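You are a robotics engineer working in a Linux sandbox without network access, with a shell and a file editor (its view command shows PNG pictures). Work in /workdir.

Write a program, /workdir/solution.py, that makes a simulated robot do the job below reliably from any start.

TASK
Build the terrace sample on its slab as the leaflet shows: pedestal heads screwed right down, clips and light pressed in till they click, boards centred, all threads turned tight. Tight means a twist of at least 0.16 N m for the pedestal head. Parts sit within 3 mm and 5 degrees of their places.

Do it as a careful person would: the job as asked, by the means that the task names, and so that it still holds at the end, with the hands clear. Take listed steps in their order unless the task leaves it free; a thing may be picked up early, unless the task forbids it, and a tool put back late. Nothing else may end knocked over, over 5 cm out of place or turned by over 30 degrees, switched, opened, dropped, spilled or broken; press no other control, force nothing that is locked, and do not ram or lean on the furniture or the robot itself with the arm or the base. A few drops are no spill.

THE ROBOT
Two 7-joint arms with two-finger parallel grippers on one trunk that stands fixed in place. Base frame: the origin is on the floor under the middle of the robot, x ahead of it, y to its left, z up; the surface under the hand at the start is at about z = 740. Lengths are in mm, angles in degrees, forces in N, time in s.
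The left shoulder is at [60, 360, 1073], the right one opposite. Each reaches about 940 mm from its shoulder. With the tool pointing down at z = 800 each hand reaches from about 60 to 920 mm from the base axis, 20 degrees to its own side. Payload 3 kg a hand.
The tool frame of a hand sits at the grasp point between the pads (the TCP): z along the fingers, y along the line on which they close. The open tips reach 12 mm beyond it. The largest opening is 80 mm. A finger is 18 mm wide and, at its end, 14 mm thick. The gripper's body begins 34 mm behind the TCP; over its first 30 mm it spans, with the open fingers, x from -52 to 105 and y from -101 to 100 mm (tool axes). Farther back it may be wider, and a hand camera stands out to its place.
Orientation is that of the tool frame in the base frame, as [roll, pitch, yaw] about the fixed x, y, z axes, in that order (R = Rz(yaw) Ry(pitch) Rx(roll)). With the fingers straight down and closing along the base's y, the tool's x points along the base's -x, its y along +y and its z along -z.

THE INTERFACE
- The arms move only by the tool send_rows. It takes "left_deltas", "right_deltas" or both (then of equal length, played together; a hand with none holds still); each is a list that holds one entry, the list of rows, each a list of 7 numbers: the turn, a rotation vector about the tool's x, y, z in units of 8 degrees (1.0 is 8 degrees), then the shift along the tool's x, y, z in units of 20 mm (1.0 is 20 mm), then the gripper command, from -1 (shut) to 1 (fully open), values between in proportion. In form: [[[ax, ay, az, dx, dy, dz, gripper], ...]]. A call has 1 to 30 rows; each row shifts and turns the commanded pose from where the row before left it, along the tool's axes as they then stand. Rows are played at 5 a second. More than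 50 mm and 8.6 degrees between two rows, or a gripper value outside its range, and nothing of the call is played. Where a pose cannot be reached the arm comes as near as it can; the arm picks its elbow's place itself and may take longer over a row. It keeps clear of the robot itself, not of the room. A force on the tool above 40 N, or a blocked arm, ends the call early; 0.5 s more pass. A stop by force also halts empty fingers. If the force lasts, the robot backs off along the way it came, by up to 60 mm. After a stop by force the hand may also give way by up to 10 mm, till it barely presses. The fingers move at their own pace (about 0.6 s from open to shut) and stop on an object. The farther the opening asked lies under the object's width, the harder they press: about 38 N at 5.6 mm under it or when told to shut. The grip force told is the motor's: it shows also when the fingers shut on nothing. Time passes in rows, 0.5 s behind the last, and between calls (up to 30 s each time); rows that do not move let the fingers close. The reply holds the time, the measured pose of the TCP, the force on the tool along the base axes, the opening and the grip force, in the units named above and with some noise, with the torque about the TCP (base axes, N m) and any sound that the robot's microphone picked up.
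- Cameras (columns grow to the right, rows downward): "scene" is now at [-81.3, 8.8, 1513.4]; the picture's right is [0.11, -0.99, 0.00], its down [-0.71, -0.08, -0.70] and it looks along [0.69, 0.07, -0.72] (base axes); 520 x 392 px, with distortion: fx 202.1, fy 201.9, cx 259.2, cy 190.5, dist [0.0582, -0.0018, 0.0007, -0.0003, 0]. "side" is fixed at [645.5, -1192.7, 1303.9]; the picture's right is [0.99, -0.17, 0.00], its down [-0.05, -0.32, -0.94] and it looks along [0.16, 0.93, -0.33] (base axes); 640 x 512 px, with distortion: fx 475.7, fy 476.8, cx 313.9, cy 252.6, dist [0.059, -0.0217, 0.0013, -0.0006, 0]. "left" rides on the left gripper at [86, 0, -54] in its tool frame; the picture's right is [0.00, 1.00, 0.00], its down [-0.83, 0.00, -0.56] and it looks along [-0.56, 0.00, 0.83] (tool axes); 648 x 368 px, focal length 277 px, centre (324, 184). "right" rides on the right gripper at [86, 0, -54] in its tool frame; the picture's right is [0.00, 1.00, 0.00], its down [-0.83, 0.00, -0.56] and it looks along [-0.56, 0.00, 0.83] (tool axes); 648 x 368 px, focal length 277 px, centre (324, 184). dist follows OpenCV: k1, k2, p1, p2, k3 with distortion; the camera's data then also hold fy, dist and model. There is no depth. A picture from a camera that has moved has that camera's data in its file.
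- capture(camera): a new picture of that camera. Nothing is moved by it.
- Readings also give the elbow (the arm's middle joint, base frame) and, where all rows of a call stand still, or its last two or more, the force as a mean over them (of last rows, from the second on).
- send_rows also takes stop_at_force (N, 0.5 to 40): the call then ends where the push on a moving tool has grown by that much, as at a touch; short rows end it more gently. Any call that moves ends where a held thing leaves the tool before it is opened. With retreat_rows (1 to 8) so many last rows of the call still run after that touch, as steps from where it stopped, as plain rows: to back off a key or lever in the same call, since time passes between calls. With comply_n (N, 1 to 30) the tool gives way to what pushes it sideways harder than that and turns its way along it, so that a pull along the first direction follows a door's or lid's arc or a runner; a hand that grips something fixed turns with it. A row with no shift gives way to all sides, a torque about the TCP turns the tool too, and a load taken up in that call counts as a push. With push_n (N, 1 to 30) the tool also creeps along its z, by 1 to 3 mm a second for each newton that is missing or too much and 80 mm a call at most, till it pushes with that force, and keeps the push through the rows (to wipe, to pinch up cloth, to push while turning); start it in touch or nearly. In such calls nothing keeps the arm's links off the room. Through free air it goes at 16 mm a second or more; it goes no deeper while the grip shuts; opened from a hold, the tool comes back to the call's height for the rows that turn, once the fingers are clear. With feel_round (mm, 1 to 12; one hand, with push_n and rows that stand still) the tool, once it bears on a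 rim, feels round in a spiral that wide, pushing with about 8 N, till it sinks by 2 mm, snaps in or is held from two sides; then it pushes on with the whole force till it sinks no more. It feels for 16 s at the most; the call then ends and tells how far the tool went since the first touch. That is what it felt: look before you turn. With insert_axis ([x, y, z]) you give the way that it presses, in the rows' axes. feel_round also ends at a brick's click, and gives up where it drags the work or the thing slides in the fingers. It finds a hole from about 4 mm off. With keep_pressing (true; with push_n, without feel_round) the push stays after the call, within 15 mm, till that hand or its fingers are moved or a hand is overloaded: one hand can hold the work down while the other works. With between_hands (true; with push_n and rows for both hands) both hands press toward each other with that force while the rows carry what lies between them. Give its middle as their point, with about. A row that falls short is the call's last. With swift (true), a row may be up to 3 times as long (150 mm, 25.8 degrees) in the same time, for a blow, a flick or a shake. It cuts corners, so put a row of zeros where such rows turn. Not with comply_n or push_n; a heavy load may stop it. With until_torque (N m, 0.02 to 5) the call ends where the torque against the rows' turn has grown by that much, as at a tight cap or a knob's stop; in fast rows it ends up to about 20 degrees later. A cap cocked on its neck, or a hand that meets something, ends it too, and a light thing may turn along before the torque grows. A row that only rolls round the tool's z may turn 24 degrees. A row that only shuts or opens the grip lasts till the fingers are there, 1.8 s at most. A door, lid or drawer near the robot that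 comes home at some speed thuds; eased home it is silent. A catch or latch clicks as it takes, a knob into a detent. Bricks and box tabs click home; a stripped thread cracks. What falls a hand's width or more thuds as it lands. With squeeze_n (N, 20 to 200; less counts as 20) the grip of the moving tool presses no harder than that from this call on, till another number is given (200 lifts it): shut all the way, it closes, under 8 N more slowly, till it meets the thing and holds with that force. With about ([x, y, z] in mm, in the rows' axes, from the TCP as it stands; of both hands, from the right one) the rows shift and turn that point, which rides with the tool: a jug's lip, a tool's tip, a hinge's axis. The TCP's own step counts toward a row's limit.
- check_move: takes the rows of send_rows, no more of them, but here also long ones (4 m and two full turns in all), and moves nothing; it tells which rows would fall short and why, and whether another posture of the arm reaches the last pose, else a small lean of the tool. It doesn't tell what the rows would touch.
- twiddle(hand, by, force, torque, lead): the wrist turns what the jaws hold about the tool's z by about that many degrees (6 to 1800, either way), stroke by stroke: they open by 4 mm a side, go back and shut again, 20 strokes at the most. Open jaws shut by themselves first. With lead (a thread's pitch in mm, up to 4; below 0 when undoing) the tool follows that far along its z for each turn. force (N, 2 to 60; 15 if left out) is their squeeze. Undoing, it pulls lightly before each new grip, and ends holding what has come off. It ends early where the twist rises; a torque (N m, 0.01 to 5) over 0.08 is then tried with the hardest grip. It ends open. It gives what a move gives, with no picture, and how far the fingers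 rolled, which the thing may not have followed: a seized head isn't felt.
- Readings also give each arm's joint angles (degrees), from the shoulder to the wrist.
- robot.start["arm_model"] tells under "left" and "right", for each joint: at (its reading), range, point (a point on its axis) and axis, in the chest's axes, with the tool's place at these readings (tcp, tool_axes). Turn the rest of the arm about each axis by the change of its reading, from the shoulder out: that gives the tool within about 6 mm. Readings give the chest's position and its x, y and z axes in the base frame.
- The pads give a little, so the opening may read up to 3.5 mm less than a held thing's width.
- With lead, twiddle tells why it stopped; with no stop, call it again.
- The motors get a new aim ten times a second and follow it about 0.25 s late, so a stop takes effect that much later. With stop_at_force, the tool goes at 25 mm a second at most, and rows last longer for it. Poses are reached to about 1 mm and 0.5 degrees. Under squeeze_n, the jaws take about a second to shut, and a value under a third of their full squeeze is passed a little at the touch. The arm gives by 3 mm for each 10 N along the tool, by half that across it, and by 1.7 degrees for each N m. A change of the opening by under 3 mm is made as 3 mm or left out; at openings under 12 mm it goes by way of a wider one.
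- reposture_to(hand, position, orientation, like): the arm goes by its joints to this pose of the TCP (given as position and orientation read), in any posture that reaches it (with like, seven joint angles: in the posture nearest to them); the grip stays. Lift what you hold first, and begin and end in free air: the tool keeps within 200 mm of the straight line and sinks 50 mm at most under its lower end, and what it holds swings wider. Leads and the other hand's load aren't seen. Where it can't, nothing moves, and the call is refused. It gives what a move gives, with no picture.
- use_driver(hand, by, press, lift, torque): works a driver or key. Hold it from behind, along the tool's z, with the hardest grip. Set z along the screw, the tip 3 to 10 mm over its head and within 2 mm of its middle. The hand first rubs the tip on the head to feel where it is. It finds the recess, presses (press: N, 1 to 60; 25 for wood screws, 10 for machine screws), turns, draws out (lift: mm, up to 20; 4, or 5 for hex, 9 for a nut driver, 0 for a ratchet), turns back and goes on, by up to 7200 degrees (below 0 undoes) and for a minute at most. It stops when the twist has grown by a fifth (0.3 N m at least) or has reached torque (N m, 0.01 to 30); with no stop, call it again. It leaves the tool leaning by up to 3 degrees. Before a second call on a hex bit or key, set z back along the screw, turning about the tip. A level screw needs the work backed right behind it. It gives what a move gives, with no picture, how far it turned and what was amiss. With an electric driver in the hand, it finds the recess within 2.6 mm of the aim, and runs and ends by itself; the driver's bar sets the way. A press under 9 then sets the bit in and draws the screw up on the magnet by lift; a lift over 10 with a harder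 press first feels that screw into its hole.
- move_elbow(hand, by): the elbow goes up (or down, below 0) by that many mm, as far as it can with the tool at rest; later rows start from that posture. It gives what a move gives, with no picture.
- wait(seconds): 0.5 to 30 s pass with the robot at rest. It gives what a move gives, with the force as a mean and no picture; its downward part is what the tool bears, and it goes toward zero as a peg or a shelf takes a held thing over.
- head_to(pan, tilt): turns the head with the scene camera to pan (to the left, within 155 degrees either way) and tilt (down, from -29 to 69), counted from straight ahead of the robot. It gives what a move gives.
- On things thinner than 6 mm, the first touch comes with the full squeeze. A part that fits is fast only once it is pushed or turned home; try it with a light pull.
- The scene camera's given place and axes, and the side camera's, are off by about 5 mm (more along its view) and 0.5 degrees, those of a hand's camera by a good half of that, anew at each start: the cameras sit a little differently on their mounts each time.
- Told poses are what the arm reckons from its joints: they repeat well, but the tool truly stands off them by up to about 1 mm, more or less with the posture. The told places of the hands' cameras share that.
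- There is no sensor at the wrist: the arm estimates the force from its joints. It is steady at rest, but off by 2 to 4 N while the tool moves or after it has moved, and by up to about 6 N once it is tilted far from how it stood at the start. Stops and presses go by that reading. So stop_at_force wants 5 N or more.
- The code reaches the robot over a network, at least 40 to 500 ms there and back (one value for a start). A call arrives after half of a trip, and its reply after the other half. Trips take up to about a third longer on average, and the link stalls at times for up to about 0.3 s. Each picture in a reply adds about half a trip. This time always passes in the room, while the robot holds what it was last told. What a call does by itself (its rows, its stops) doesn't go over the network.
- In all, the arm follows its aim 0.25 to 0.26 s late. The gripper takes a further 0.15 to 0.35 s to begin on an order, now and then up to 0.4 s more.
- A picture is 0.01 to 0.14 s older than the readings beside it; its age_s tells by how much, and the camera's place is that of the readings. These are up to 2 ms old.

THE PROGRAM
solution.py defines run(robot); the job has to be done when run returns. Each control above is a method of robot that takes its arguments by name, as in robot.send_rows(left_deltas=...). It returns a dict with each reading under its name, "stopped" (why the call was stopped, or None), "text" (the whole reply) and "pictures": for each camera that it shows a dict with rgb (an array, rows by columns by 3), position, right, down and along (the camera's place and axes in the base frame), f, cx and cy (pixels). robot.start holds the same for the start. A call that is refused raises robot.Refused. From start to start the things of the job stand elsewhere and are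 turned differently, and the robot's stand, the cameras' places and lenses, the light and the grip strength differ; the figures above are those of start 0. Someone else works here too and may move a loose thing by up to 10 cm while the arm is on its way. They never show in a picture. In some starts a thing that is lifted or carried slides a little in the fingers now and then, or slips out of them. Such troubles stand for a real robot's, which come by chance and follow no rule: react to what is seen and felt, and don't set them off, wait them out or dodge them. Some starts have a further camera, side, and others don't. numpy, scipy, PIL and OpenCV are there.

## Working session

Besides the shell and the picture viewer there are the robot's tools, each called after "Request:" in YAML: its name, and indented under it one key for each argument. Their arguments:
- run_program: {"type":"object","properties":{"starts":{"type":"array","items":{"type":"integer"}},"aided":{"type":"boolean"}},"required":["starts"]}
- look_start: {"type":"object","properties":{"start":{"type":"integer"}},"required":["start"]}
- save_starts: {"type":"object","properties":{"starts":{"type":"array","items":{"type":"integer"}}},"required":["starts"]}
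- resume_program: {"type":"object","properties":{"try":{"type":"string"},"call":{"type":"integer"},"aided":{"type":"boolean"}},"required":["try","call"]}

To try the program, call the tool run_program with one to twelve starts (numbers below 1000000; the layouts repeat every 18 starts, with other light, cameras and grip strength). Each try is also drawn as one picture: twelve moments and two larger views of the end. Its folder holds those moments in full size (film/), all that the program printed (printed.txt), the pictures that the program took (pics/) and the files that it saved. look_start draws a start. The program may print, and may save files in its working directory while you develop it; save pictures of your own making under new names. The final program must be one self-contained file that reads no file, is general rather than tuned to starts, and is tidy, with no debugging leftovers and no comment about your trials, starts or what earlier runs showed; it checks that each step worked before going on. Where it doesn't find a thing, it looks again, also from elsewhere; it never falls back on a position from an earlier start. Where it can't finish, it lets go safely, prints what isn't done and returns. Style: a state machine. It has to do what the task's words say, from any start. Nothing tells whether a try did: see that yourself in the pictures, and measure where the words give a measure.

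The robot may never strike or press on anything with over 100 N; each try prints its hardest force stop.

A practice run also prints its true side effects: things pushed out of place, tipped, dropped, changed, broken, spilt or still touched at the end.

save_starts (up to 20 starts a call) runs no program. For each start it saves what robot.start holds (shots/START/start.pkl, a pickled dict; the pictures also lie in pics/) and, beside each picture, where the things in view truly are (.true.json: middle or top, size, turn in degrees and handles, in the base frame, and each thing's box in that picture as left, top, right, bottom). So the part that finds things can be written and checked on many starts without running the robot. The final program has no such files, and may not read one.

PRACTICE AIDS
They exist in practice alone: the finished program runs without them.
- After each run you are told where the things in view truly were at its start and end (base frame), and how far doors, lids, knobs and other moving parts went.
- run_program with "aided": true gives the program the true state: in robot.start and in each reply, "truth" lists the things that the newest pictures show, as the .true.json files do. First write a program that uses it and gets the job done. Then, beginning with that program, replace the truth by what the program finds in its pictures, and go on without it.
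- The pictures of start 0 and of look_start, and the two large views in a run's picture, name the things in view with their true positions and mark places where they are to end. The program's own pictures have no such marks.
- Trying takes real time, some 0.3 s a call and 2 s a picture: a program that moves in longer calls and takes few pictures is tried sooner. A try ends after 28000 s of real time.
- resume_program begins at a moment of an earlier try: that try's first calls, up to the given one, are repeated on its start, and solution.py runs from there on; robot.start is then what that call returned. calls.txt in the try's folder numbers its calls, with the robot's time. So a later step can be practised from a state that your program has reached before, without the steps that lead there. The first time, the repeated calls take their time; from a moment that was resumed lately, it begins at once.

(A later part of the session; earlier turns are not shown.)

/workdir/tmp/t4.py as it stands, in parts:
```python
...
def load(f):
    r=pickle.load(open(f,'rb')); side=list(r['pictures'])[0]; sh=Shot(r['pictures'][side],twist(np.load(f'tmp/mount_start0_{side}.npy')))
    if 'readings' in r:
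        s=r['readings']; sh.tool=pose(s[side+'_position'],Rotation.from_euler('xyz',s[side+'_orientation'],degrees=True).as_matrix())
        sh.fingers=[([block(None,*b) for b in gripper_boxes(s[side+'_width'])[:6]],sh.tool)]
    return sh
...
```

View /workdir/tmp/layouts.png

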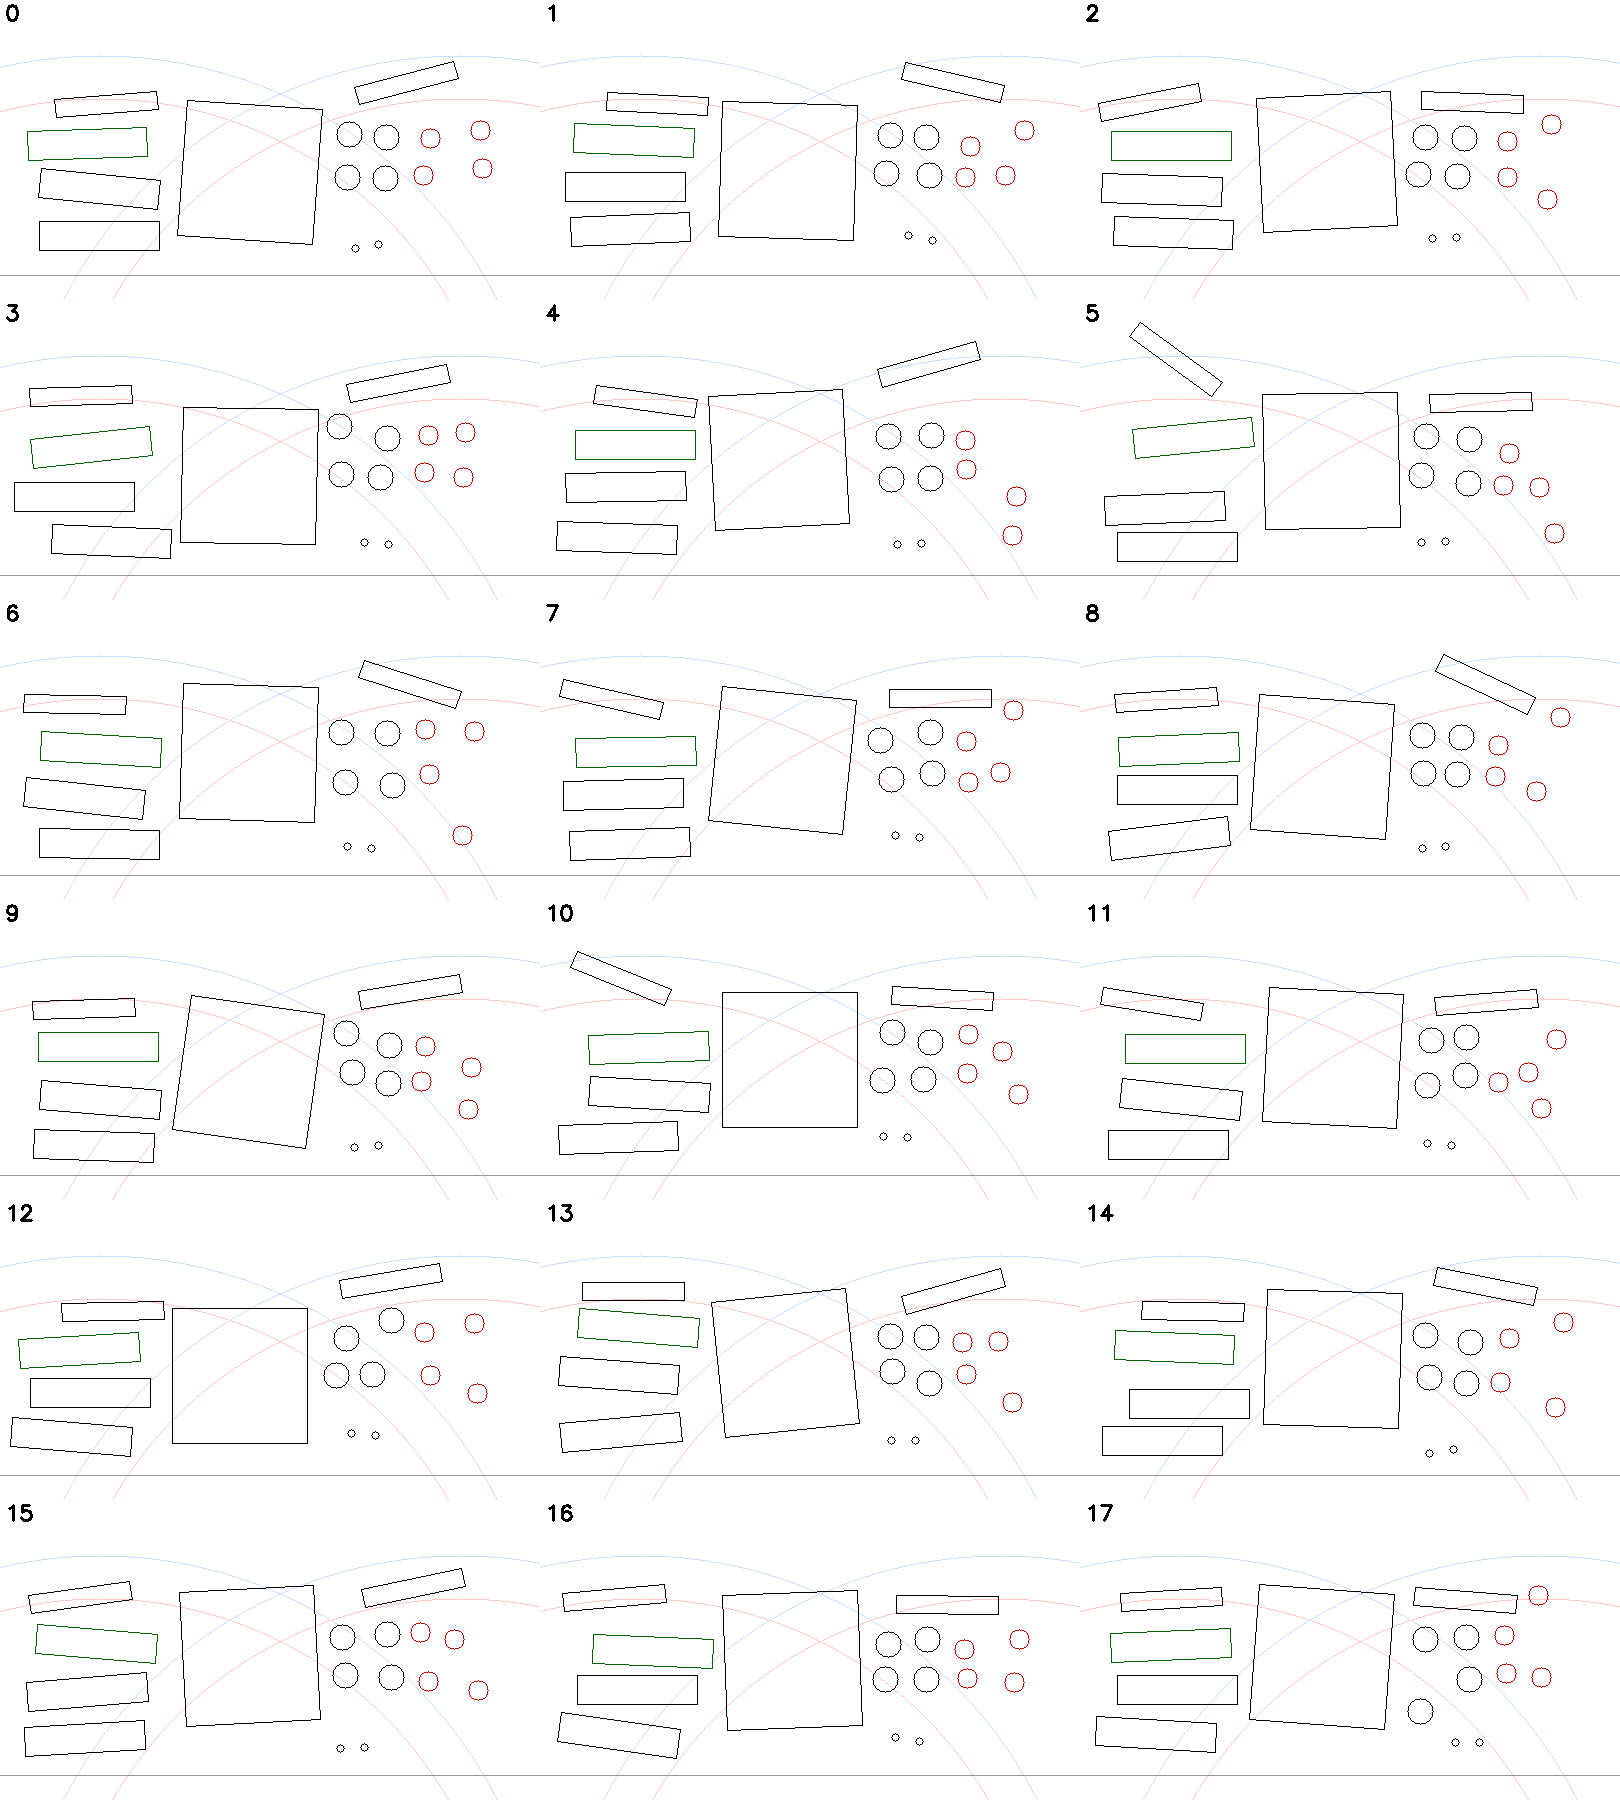

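```bash
cd /workdir; cat runs/*/printed.txt runs/*/log.txt | grep -oE "(stopped|heard|out of reach|short)[^\]]*" | sed -E 's/row [0-9]+/row N/; s/[0-9]+\.[0-9]+/X/g' | cut -c1-330 | sort | uniq -c | sort -rn | head -30; python3 -c "
import pickle
r=pickle.load(open('runs/009_start6/head_hover.pkl','rb')); print(r.keys()); print(r['text']); print(r['readings'].keys()); print(r['readings']['text']); print(r['truth'][:2]); print({k:v for k,v in r['pictures']['right'].items() if k!='rgb'})"; head -20 runs/009_start6/calls.txt | cut -c1-200; ls runs/009_start6/pics
```

```text
     15 stopped 
      5 short 
      4 out of reach,
      3 stopped'
      2 heard:
      1 stopped:
      1 short:
dict_keys(['stopped', 'text', 'taken', 'truth', 'pictures', 'readings'])
taken
dict_keys(['stopped', 'text', 'clock', 'left_position', 'left_orientation', 'left_force', 'left_mean force', 'left_wrist_torque', 'left_width', 'left_grasp_force', 'left_joint angles', 'left_elbow', 'right_position', 'right_orientation', 'right_force', 'right_mean force', 'right_wrist_torque', 'right_width', 'right_grasp_force', 'right_joint angles', 'right_elbow', "right joints allow a turn about the tool's z of", 'chest position', 'chest axes', 'truth'])
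clock: 42.0
left_position: [559.9, 400.4, 950.1]
left_orientation: [-180.0, 0.2, 179.9]
left_force: [-0.8, -1.0, 0.0]
left_mean force: [-0.74, -1.0, 0.14]
left_wrist_torque: [-0.13, 0.11, 0.09]
left_width: 55.8
left_grasp_force: 0.1
left_joint angles: [3.9, 2.1, -8.5, 135.8, 0.5, 42.0, -5.1]
left_elbow: [153.0, 366.0, 1385.9]
right_position: [759.1, -20.5, 849.7]
right_orientation: [-180.0, -0.2, -89.7]
right_force: [0.1, 2.2, 2.3]
right_mean force: [0.6, 1.85, 2.21]
right_wrist_torque: [-0.25, 0.0, 0.02]
right_width: 0.0
right_grasp_force: 17.0
right_joint angles: [20.0, 59.0, 10.1, 59.8, -10.0, 62.0, -60.3]
right_elbow: [349.0, -239.0, 1165.9]
right joints allow a turn about the tool's z of: [190.0, -160.0]
chest position: [-0.1, 0.1, 1073.1]
chest axes: [[1.0, 0.0001, 0.0], [-0.0001, 1.0, 0.0], [0.0, 0.0, 1.0]]
[{'name': 'pedestal slab', 'centre': [674.0, 62.0, 766.0], 'size': [270.0, 270.0, 53.0], 'yaw': -92.0, 'tilt': 0, 'foot_top_z': [740.0, 793.0]}, {'name': 'joist pad', 'centre': [711.0, -299.0, 744.0], 'size': [42.0, 40.0, 8.0], 'yaw': -80.0, 'tilt': 0, 'foot_top_z': [740.0, 748.0]}]
{'position': array([ 760.3, -106.5,  904.3]), 'right': array([-1.    , -0.0047,  0.0017]), 'down': array([-0.0029,  0.8281,  0.5606]), 'along': array([-0.004 ,  0.5606, -0.8281]), 'f': 277.1, 'cx': 324.0, 'cy': 184.0, 'age_s': 0.031}
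1 3.0 s send_rows
2 6.1 s send_rows
3 7.9 s send_rows
4 9.9 s send_rows
5 12.5 s send_rows
6 14.3 s send_rows
7 16.6 s send_rows
8 18.8 s send_rows
9 21.1 s send_rows
10 22.5 s send_rows
11 25.5 s send_rows
12 29.0 s send_rows
13 29.1 s capture
14 32.4 s send_rows
15 36.5 s send_rows
16 38.1 s send_rows
17 40.1 s send_rows
18 40.3 s capture
19 42.0 s send_rows
20 42.1 s capture
000_left.json
000_left.png
000_right.json
000_right.png
000_scene.json
000_scene.png
000_side.json
000_side.png
017_right.json
017_right.png
024_right.json
024_right.png
026_right.json
026_right.png
031_right.json
031_right.png
070_right.json
070_right.png
071_right.json
071_right.png
072_right.json
072_right.png
```

```bash
cd /workdir; cat tmp/t3.py | head -40; grep -n "stopped" runs/00[4-7]*/printed.txt | cut -c1-600 | head -12
```

```text
import sys,time,pickle; sys.path.insert(0,'tmp')
exec(''.join(open(f'dev/{f}.py').read() for f in('p1_geometry','p2_parts','p3_vision','dbg')))
from plan import truth
np.set_printoptions(precision=2,suppress=True,linewidth=200)
G=float(sys.argv[1])
CONTRAST.update(wood=((.9,-.1,-1.1),.05),red=((.93,-1.07,-.07),.1),blue=((-.57,-.57,.93),.1))
def contrast(self,colour):
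    return (self.rgb**G/G**.5)@np.float32(CONTRAST[colour][0])
Shot.contrast=contrast
def load(f):
    r=pickle.load(open(f,'rb')); side=list(r['pictures'])[0]; sh=Shot(r['pictures'][side]); s=r['readings']
    tool=pose(s[side+'_position'],Rotation.from_euler('xyz',s[side+'_orientation'],degrees=True).as_matrix())
    sh.fingers=[([block(None,*b) for b in gripper_boxes(s[side+'_width'])[:6]],tool)]; return sh
def bias(shots,p,others):
    o={}
    for sh in shots:
        for colour,points,pixels,normals in visible_outlines(sh,sh.camera,[(p.kind.solids,p.pose)],[(q.kind.solids,q.pose) for q in others if q is not p]):
            off,seen=find_edges(sh,colour,pixels,normals,2); o.setdefault(colour,[]).extend(off[seen])
    return {c:round(float(np.median(v)),2) for c,v in o.items()}
for k,c in ((0,(715,60,-4)),(6,(754,62,-2))):
  for side in('left','right'):
    shots=[load(f'runs/005_start{k}/{side}{i}.pkl') for i in range(8)]
    slab=Part(SLAB,flat(c[0],c[1],740,c[2])); t0=time.time()
    f=fit(shots,slab,[],(8,8,2,0,0,2),10,mount_slack=(4,4,4,1,1,1)); slab.pose=f.pose
    print(k,side,f'{time.time()-t0:.1f}s',f.pose[:3,3],round(heading(f.pose[:,0]),2),f.mount[:3,3],rotation_vector(f.mount[:3,:3]),round(f.share,2))
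    for s in shots: s.camera=s.told@f.mount
    print('    slab',bias(shots,slab,[]))
    K={'pedestal head':HEAD,'joist pad':PAD,'board clip':CLIP,'reeded teak board':BOARD,'aluminium joist':JOIST}
    parts=[Part(K[t['name']],flat(*t['centre'][:2],752 if 'clip' in t['name'] else 740,t['yaw']+(90 if 'alum' in t['name'] else 0))) for t in truth(k) if t['name'] in K]
    R={}
    for p in parts:
        f=fit(shots,p,parts+[slab],(2,2,.3,0,0,1 if p.kind.period else 0),3)
        if f.count>40: d=f.pose[:2,3]-p.at[:2]; p.pose=f.pose; R.setdefault(p.kind.name,[]).append((round(f.share,2),*bias(shots,p,parts+[slab]).values()))
    for n,v in R.items(): print('   ',n,v[:3])
runs/004_start0/printed.txt:16:STOP right stopped in row 10 (right hand): the force on the tool changed by as much as was asked; the commanded pose now lies on the row's line, as far along as the tool got
runs/004_start0/printed.txt:18:touch t 18.6 [690.4  39.7 767.3] [179.9, -0.2, -179.8] F [-0.7 -0.5 -1.4] T [0.29, -0.18, 0.15] w 0.0 24.4 {'stopped': "stopped in row 10 (right hand): the force on the tool changed by as much as was asked; the commanded pose now lies on the row's line, as far along as the tool got", 'stopped in row 10 (right hand)': "the force on the tool changed by as much as was asked; the commanded pose now lies on the row's line, as far along as the tool got"}
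runs/004_start0/printed.txt:40:stopped in row 10 (right hand): the force on the tool changed by as much as was asked; the commanded pose now lies on the row's line, as far along as the tool got
runs/006_start0/printed.txt:6:move right [620.6 -13.  790. ] t 17.6 [620.7 -13.5 811.9] [-180.0, 0.2, -134.9] F [-0.6 -0.3 -0.3] T [0.06, -0.05, 0.03] w 49.6 36.9 J7 -7.3 ["stopped in row 7 (right hand): the force on the tool changed by as much as was asked; the commanded pose now lies on the row's line, as far along as the tool got"]
runs/006_start0/printed.txt:12:twiddle t 127.9 [620.5 -13.7 800. ] [-179.6, 0.9, -79.9] F [-0.8 -0.6  0.1] T [0.33, -0.18, 0.24] w 64.0 0.1 J7 -54.9 ['fingers rolled: 114.0', 'strokes: 3', 'stopped: the twist at the wrist rose to the torque asked for']
runs/007_start0/printed.txt:1:roll 90 t 21.1 [620.6 -13.3 810.8] [-180.0, 0.1, 138.8] F [-0.3 -2.5  0.2] T [0.23, -0.15, 0.16] w 49.6 37.8 J7 69.0 ['stopped in row 4 (right hand): the torque grew by the amount asked; the commanded pose is now the measured one']
```

```bash
cd /workdir; cat runs/*/printed.txt runs/*/log.txt | grep -E "out of reach|heard|short" | cut -c1-700 | head -12; cat runs/006_start0/printed.txt | cut -c1-260; cat runs/007_start0/printed.txt | cut -c1-220
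```

```text
right hand would fall short: row 6, 7 (row 6: the arm is stretched; short by 22.0 mm and 0.0 degrees; no clear posture reaches the last pose from here)
move right [727.7  32.  912.9] t 35.3 [720.4  33.3 904.6] [-179.9, -11.3, -180.0] F [0.4 0.5 2.3] T [-0.21, -0.02, -0.05] w 80.0 0.1 J7 31.4 ['right hand out of reach, approached as far as the arm can: row 2 (row 2: the arm is stretched; short by 11.0 mm and 4.0 degrees)']
press t 56.0 [852.1 346.9 778.9] [179.9, 0.2, 179.8] F [-4.2  0.7 15.2] T [-0.01, 0.37, -0.1] w 16.4 37.9 J7 1.3 ['heard: snap', 'stops so far: 1, the hardest at 63 N']
move left [857. 349. 834.] t 31.2 [838.8 352.6 842.4] [-172.2, -0.6, 87.8] F [ 0.1 -0.9 -0.5] T [0.05, -0.17, 0.0] w 0.0 32.5 J7 -90.4 ['left hand out of reach, approached as far as the arm can: row 1 (row 1: the arm is stretched; short by 10.0 mm and 0.0 degrees)']
move left [857. 349. 766.] t 33.7 [838.5 352.2 837.4] [-172.3, -0.5, 87.7] F [-0.4 -0.6  1. ] T [0.02, -0.23, 0.0] w 0.0 32.1 J7 -90.4 ['left hand out of reach, approached as far as the arm can: row 1 (row 1: the arm is stretched; short by 7.0 mm and 0.0 degrees)']
move left [857. 349. 834.] t 36.6 [838.5 352.3 837.1] [-172.3, -0.5, 87.7] F [-0.4 -0.5  1. ] T [0.0, -0.24, 0.01] w 51.5 0.0 J7 -90.4 ['left hand out of reach, approached as far as the arm can: row 1 (row 1: the arm is stretched; short by 19.0 mm and 0.0 degrees)']
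pushed t 52.7 [716.9  61.3 789.4] [179.9, 0.6, -159.9] F [-9.7 -6.3 25.2] T [0.16, -0.06, 0.16] w 30.4 37.6 J7 15.2 ['heard: snap']
move right [ 703. -211.  763.] t 7.0 [ 703.  -211.2  762.6] [-179.9, -0.1, -135.1] F [-0.5  0.1  1.2] T [0.05, -0.14, 0.13] w 64.0 0.1 J7 -26.8 
closed t 9.7 [ 702.9 -210.7  762.7] [-179.9, -0.1, -135.2] F [-0.8 -0.8 -0.2] T [0.16, -0.17, 0.08] w 50.0 37.9 J7 -26.7 
move right [ 703. -211.  860.] t 11.5 [ 702.9 -211.1  859.9] [-179.9, -0.1, -135.2] F [-0.3 -2.  -1. ] T [0.24, -0.12, 0.09] w 50.0 37.8 J7 -27.6 
move right [620.6 -13.  870. ] t 13.8 [620.1 -12.8 869.8] [179.8, 0.2, -134.8] F [-0.1 -0.9  0.4] T [0.05, -0.08, 0.14] w 50.0 37.9 J7 -8.2 
move right [620.6 -13.  822. ] t 15.5 [619.8 -12.6 821.7] [179.8, 0.2, -134.8] F [ 0.1  0.  -0.7] T [0.02, -0.1, 0.09] w 50.0 38.1 J7 -7.5 
move right [620.6 -13.  790. ] t 17.6 [620.7 -13.5 811.9] [-180.0, 0.2, -134.9] F [-0.6 -0.3 -0.3] T [0.06, -0.05, 0.03] w 49.6 36.9 J7 -7.3 ["stopped in row 7 (right hand): the force on the tool changed by as much as was asked; the commanded pose now lies on 
seated t 18.7 [620.7 -13.4 811.9] [-180.0, 0.2, -134.9] F [-1.2 -2.7  0.4] T [0.07, -0.06, 0.05] w 49.6 37.5 J7 -7.3 
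twiddle t 37.2 [620.6 -13.3 809. ] [179.9, -0.3, 165.1] F [-0.9 -0.3 -0.9] T [0.11, -0.17, 0.12] w 64.0 0.1 J7 45.8 ['fingers rolled: 240.0', 'strokes: 3']
twiddle t 55.6 [620.7 -13.6 807. ] [-180.0, -0.1, 105.2] F [-0.6  0.4 -0.1] T [0.12, -0.08, 0.08] w 64.0 0.1 J7 98.7 ['fingers rolled: 240.0', 'strokes: 2']
twiddle t 83.7 [621.  -13.2 803.9] [179.9, 0.6, -135.1] F [-0.7 -1.5 -1.3] T [0.39, -0.11, 0.08] w 64.0 0.0 J7 -6.4 ['fingers rolled: 240.0', 'strokes: 3']
twiddle t 102.6 [620.7 -13.5 801.4] [179.1, -0.2, 165.0] F [ 1.1  0.  -0.3] T [0.0, 0.02, 0.04] w 64.0 0.1 J7 45.6 ['fingers rolled: 240.0', 'strokes: 3']
twiddle t 127.9 [620.5 -13.7 800. ] [-179.6, 0.9, -79.9] F [-0.8 -0.6  0.1] T [0.33, -0.18, 0.24] w 64.0 0.1 J7 -54.9 ['fingers rolled: 114.0', 'strokes: 3', 'stopped: the twist at the wrist rose to the torque asked for']
move right [620.6 -13.7 860. ] t 130.3 [620.7 -13.9 860.3] [-179.6, 0.9, -79.9] F [ 0.1 -0.5 -1.4] T [0.06, 0.0, 0.03] w 64.0 0.0 J7 -56.5 
move right [568.5 -13.  860.4] t 134.3 [568.7 -12.8 860.4] [179.8, 30.1, 179.7] F [-0.7 -0.1 -1.2] T [0.09, -0.21, 0.1] w 64.0 0.1 J7 64.1 
roll 90 t 21.1 [620.6 -13.3 810.8] [-180.0, 0.1, 138.8] F [-0.3 -2.5  0.2] T [0.23, -0.15, 0.16] w 49.6 37.8 J7 69.0 ['stopped in row 4 (right hand): the torque grew by the amount asked; the commanded pose is now the mea
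open t 22.3 [620.6 -13.2 810.8] [-180.0, 0.0, 138.8] F [-0.5 -1.2  0.4] T [0.21, -0.17, 0.16] w 63.6 0.1 J7 69.0 
roll -270 t 25.3 [620.4 -12.9 811. ] [179.7, 0.0, 49.0] F [-1.3  0.  -0.2] T [0.02, -0.12, 0.09] w 63.6 0.0 J7 -171.8 
shut t 27.1 [620.9 -13.3 810.7] [179.7, 0.0, 48.7] F [-1.3 -0.1 -0.3] T [-0.07, -0.01, 0.12] w 49.6 37.8 J7 -171.7 
roll 270 t 30.8 [620.8 -13.4 807.7] [179.7, 0.1, 138.7] F [-0.6 -0.6 -0.3] T [0.27, -0.15, 0.14] w 49.6 38.1 J7 69.0 
open t 32.8 [620.5 -13.5 808.3] [179.7, 0.1, 138.7] F [-0.5 -1.  -0.9] T [0.17, -0.13, 0.18] w 63.6 0.0 J7 69.0 
roll -270 t 35.8 [620.5 -13.7 808.2] [179.8, -0.1, 48.8] F [-0.5 -1.3  0.8] T [0.24, 0.0, 0.1] w 63.6 0.0 J7 -171.6 
shut t 37.5 [620.7 -13.4 807.7] [179.9, 0.0, 48.5] F [-0.7 -1.7  0.9] T [0.21, -0.08, 0.01] w 49.6 37.3 J7 -171.4 
roll 270 t 42.9 [620.8 -13.4 804.7] [179.9, 0.0, 138.6] F [0.2 0.6 0.4] T [0.05, -0.03, 0.08] w 49.6 37.9 J7 69.1 
open t 44.9 [620.8 -13.5 805.9] [179.9, 0.0, 138.6] F [-1.6 -0.2  0.5] T [-0.01, -0.25, 0.04] w 63.6 0.1 J7 69.1 
roll -270 t 48.0 [620.7 -13.7 806. ] [179.8, 0.0, 48.9] F [ 0.6  1.  -0.2] T [0.01, -0.06, 0.19] w 63.6 0.2 J7 -171.5 
shut t 50.0 [620.7 -13.4 806.3] [179.8, 0.0, 48.7] F [ 0.9  0.7 -0.8] T [0.04, -0.04, 0.2] w 49.6 38.1 J7 -171.4 
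roll 270 t 53.0 [620.6 -13.5 803.2] [179.9, 0.1, 138.5] F [-1.9  0.8 -1. ] T [0.08, -0.23, -0.01] w 49.6 37.9 J7 69.1 
roll -270 t 57.2 [620.2 -13.3 803.5] [179.6, 0.0, 49.0] F [-2.  -0.5  1.5] T [0.13, -0.18, 0.0] w 63.6 0.1 J7 -171.3 
roll 150 t 61.7 [620.9 -13.1 801.8] [179.8, 0.1, -101.5] F [-0.2 -0.8  0.6] T [0.18, 0.17, 0.2] w 49.6 38.1 J7 -36.4 
roll 4 t 62.5 [620.9 -13.  801.7] [179.8, -0.1, -105.4] F [-1.2 -1.5  0.6] T [0.39, -0.22, 0.09] w 49.6 38.1 J7 -33.0 
roll 4 t 63.4 [621.  -13.1 801.7] [179.8, 0.1, -109.4] F [-0.4  1.4  0.5] T [0.01, -0.09, 0.13] w 49.6 37.8 J7 -29.5 
roll 4 t 64.2 [621.  -13.1 801.7] [179.8, 0.1, -113.0] F [ 0.  -1.1 -0.7] T [0.16, -0.18, 0.29] w 49.6 37.4 J7 -26.3 
roll 4 t 65.0 [621.  -13.1 801.6] [179.7, 0.1, -117.2] F [-0.1  0.4  1.3] T [0.05, -0.22, 0.39] w 49.6 38.1 J7 -22.6 
roll 4 t 65.8 [621.  -13.1 801.6] [179.8, 0.0, -121.2] F [-3.   0.8  1.1] T [-0.1, -0.35, 0.31] w 49.6 38.1 J7 -19.1 
roll 4 t 66.6 [621.1 -13.1 801.5] [179.7, 0.0, -125.1] F [-0.3 -0.5 -0.3] T [0.29, -0.11, 0.34] w 49.6 37.6 J7 -15.6 
roll 4 t 67.4 [621.1 -13.1 801.5] [179.7, 0.0, -129.2] F [0.4 0.6 0.8] T [0.14, -0.02, 0.37] w 49.6 37.8 J7 -12.1 
roll 4 t 69.0 [621.1 -13.1 801.4] [179.8, 0.0, -133.1] F [ 0.1 -1.5  0.5] T [0.39, -0.08, 0.28] w 49.6 37.5 J7 -8.6 
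roll 4 t 70.6 [620.4 -12.6 801.4] [179.7, -0.2, -134.5] F [-0.2  1.4 -0.2] T [0.36, 0.04, 1.7] w 49.6 37.8 J7 -7.3 
roll 4 t 71.4 [619.1 -12.1 801.4] [179.8, 0.0, -138.2] F [-6.6  2.8 -1.7] T [0.32, -0.25, 1.86] w 50.0 38.3 J7 -4.0 
roll 4 t 72.3 [618.  -12.8 801.5] [179.9, -0.1, -142.6] F [-7.1 -0.1 -1.6] T [0.16, -0.02, 1.82] w 50.4 38.2 J7 0.0 
roll 4 t 73.1 [617.6 -12.5 801.4] [179.9, -0.4, -146.8] F [-10.3   2.9  -1.5] T [0.23, -0.16, 1.34] w 50.8 38.0 J7 3.8 
roll 4 t 73.9 [617.3 -12.2 801.2] [180.0, -0.5, -151.2] F [-8.7  0.9  1.7] T [0.3, 0.0, 1.37] w 50.4 37.7 J7 7.6 
roll 4 t 74.8 [618.3 -11.4 801.2] [-180.0, -0.4, -155.6] F [-8.3  1.5 -0.5] T [0.12, -0.08, 1.14] w 50.0 37.9 J7 11.5 
roll 4 t 75.8 [618.8 -11.3 801.1] [180.0, -0.1, -160.1] F [-6.6  2.2 -2.3] T [0.22, -0.36, 0.81] w 49.6 36.7 J7 15.5 
roll 4 t 76.6 [618.9 -11.4 801. ] [-180.0, -0.2, -162.8] F [-5.   1.6 -2.7] T [0.33, -0.13, 1.49] w 49.2 36.5 J7 17.8 
roll 4 t 77.4 [619.1 -11.3 801. ] [-180.0, -0.1, -166.0] F [-3.7  5.3 -1.3] T [0.0, 0.04, 2.06] w 49.6 37.9 J7 20.6 
roll 4 t 78.2 [618.8 -11.1 801. ] [-180.0, -0.2, -170.4] F [-6.1  2.7 -1.6] T [0.13, -0.15, 1.64] w 50.4 37.9 J7 24.5 
roll 4 t 79.0 [618.4 -11.3 801.4] [180.0, -0.1, -174.6] F [-6.3  6.1 -2. ] T [0.02, 0.02, 1.59] w 50.8 38.4 J7 28.2 
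roll 4 t 79.8 [618.6 -11.2 801.4] [-180.0, 0.1, -178.9] F [-5.7  4.4 -3. ] T [0.32, -0.17, 1.49] w 50.8 38.3 J7 32.1 
roll 4 t 80.6 [618.8 -11.1 801.4] [-180.0, -0.2, 176.9] F [-4.   6.5 -3.3] T [0.15, -0.23, 1.22] w 50.4 37.8 J7 35.6 
roll 4 t 81.5 [618.9 -11.7 801.4] [180.0, -0.1, 172.0] F [-5.9  5.4 -3.1] T [0.17, -0.19, 0.87] w 50.0 37.7 J7 39.9 
roll 4 t 82.3 [619.6 -11.7 801.2] [-180.0, -0.3, 168.6] F [-3.1  3.3 -2.4] T [0.16, 0.01, 1.34] w 49.2 36.4 J7 42.8 
roll 4 t 83.1 [619.4 -11.6 801.2] [180.0, -0.1, 165.7] F [-2.9  5.7 -4.3] T [-0.12, -0.13, 1.79] w 49.6 37.2 J7 45.4 
roll 4 t 83.9 [619.7 -11.4 801.2] [180.0, -0.1, 161.6] F [-3.7  3.9 -4.5] T [0.07, -0.17, 1.74] w 50.0 37.7 J7 49.0 
roll 4 t 84.7 [620.1 -11.5 801.2] [180.0, -0.2, 157.4] F [-1.   3.8 -3.8] T [0.08, -0.08, 1.68] w 50.4 38.6 J7 52.6 
move right [620.3 -13.5 862.1] t 87.7 [619.8 -13.8 864.7] [180.0, -0.2, 154.3] F [ 0.8 -0.6  0.1] T [0.26, 0.0, 0.11] w 63.6 0.0 J7 55.5 
```

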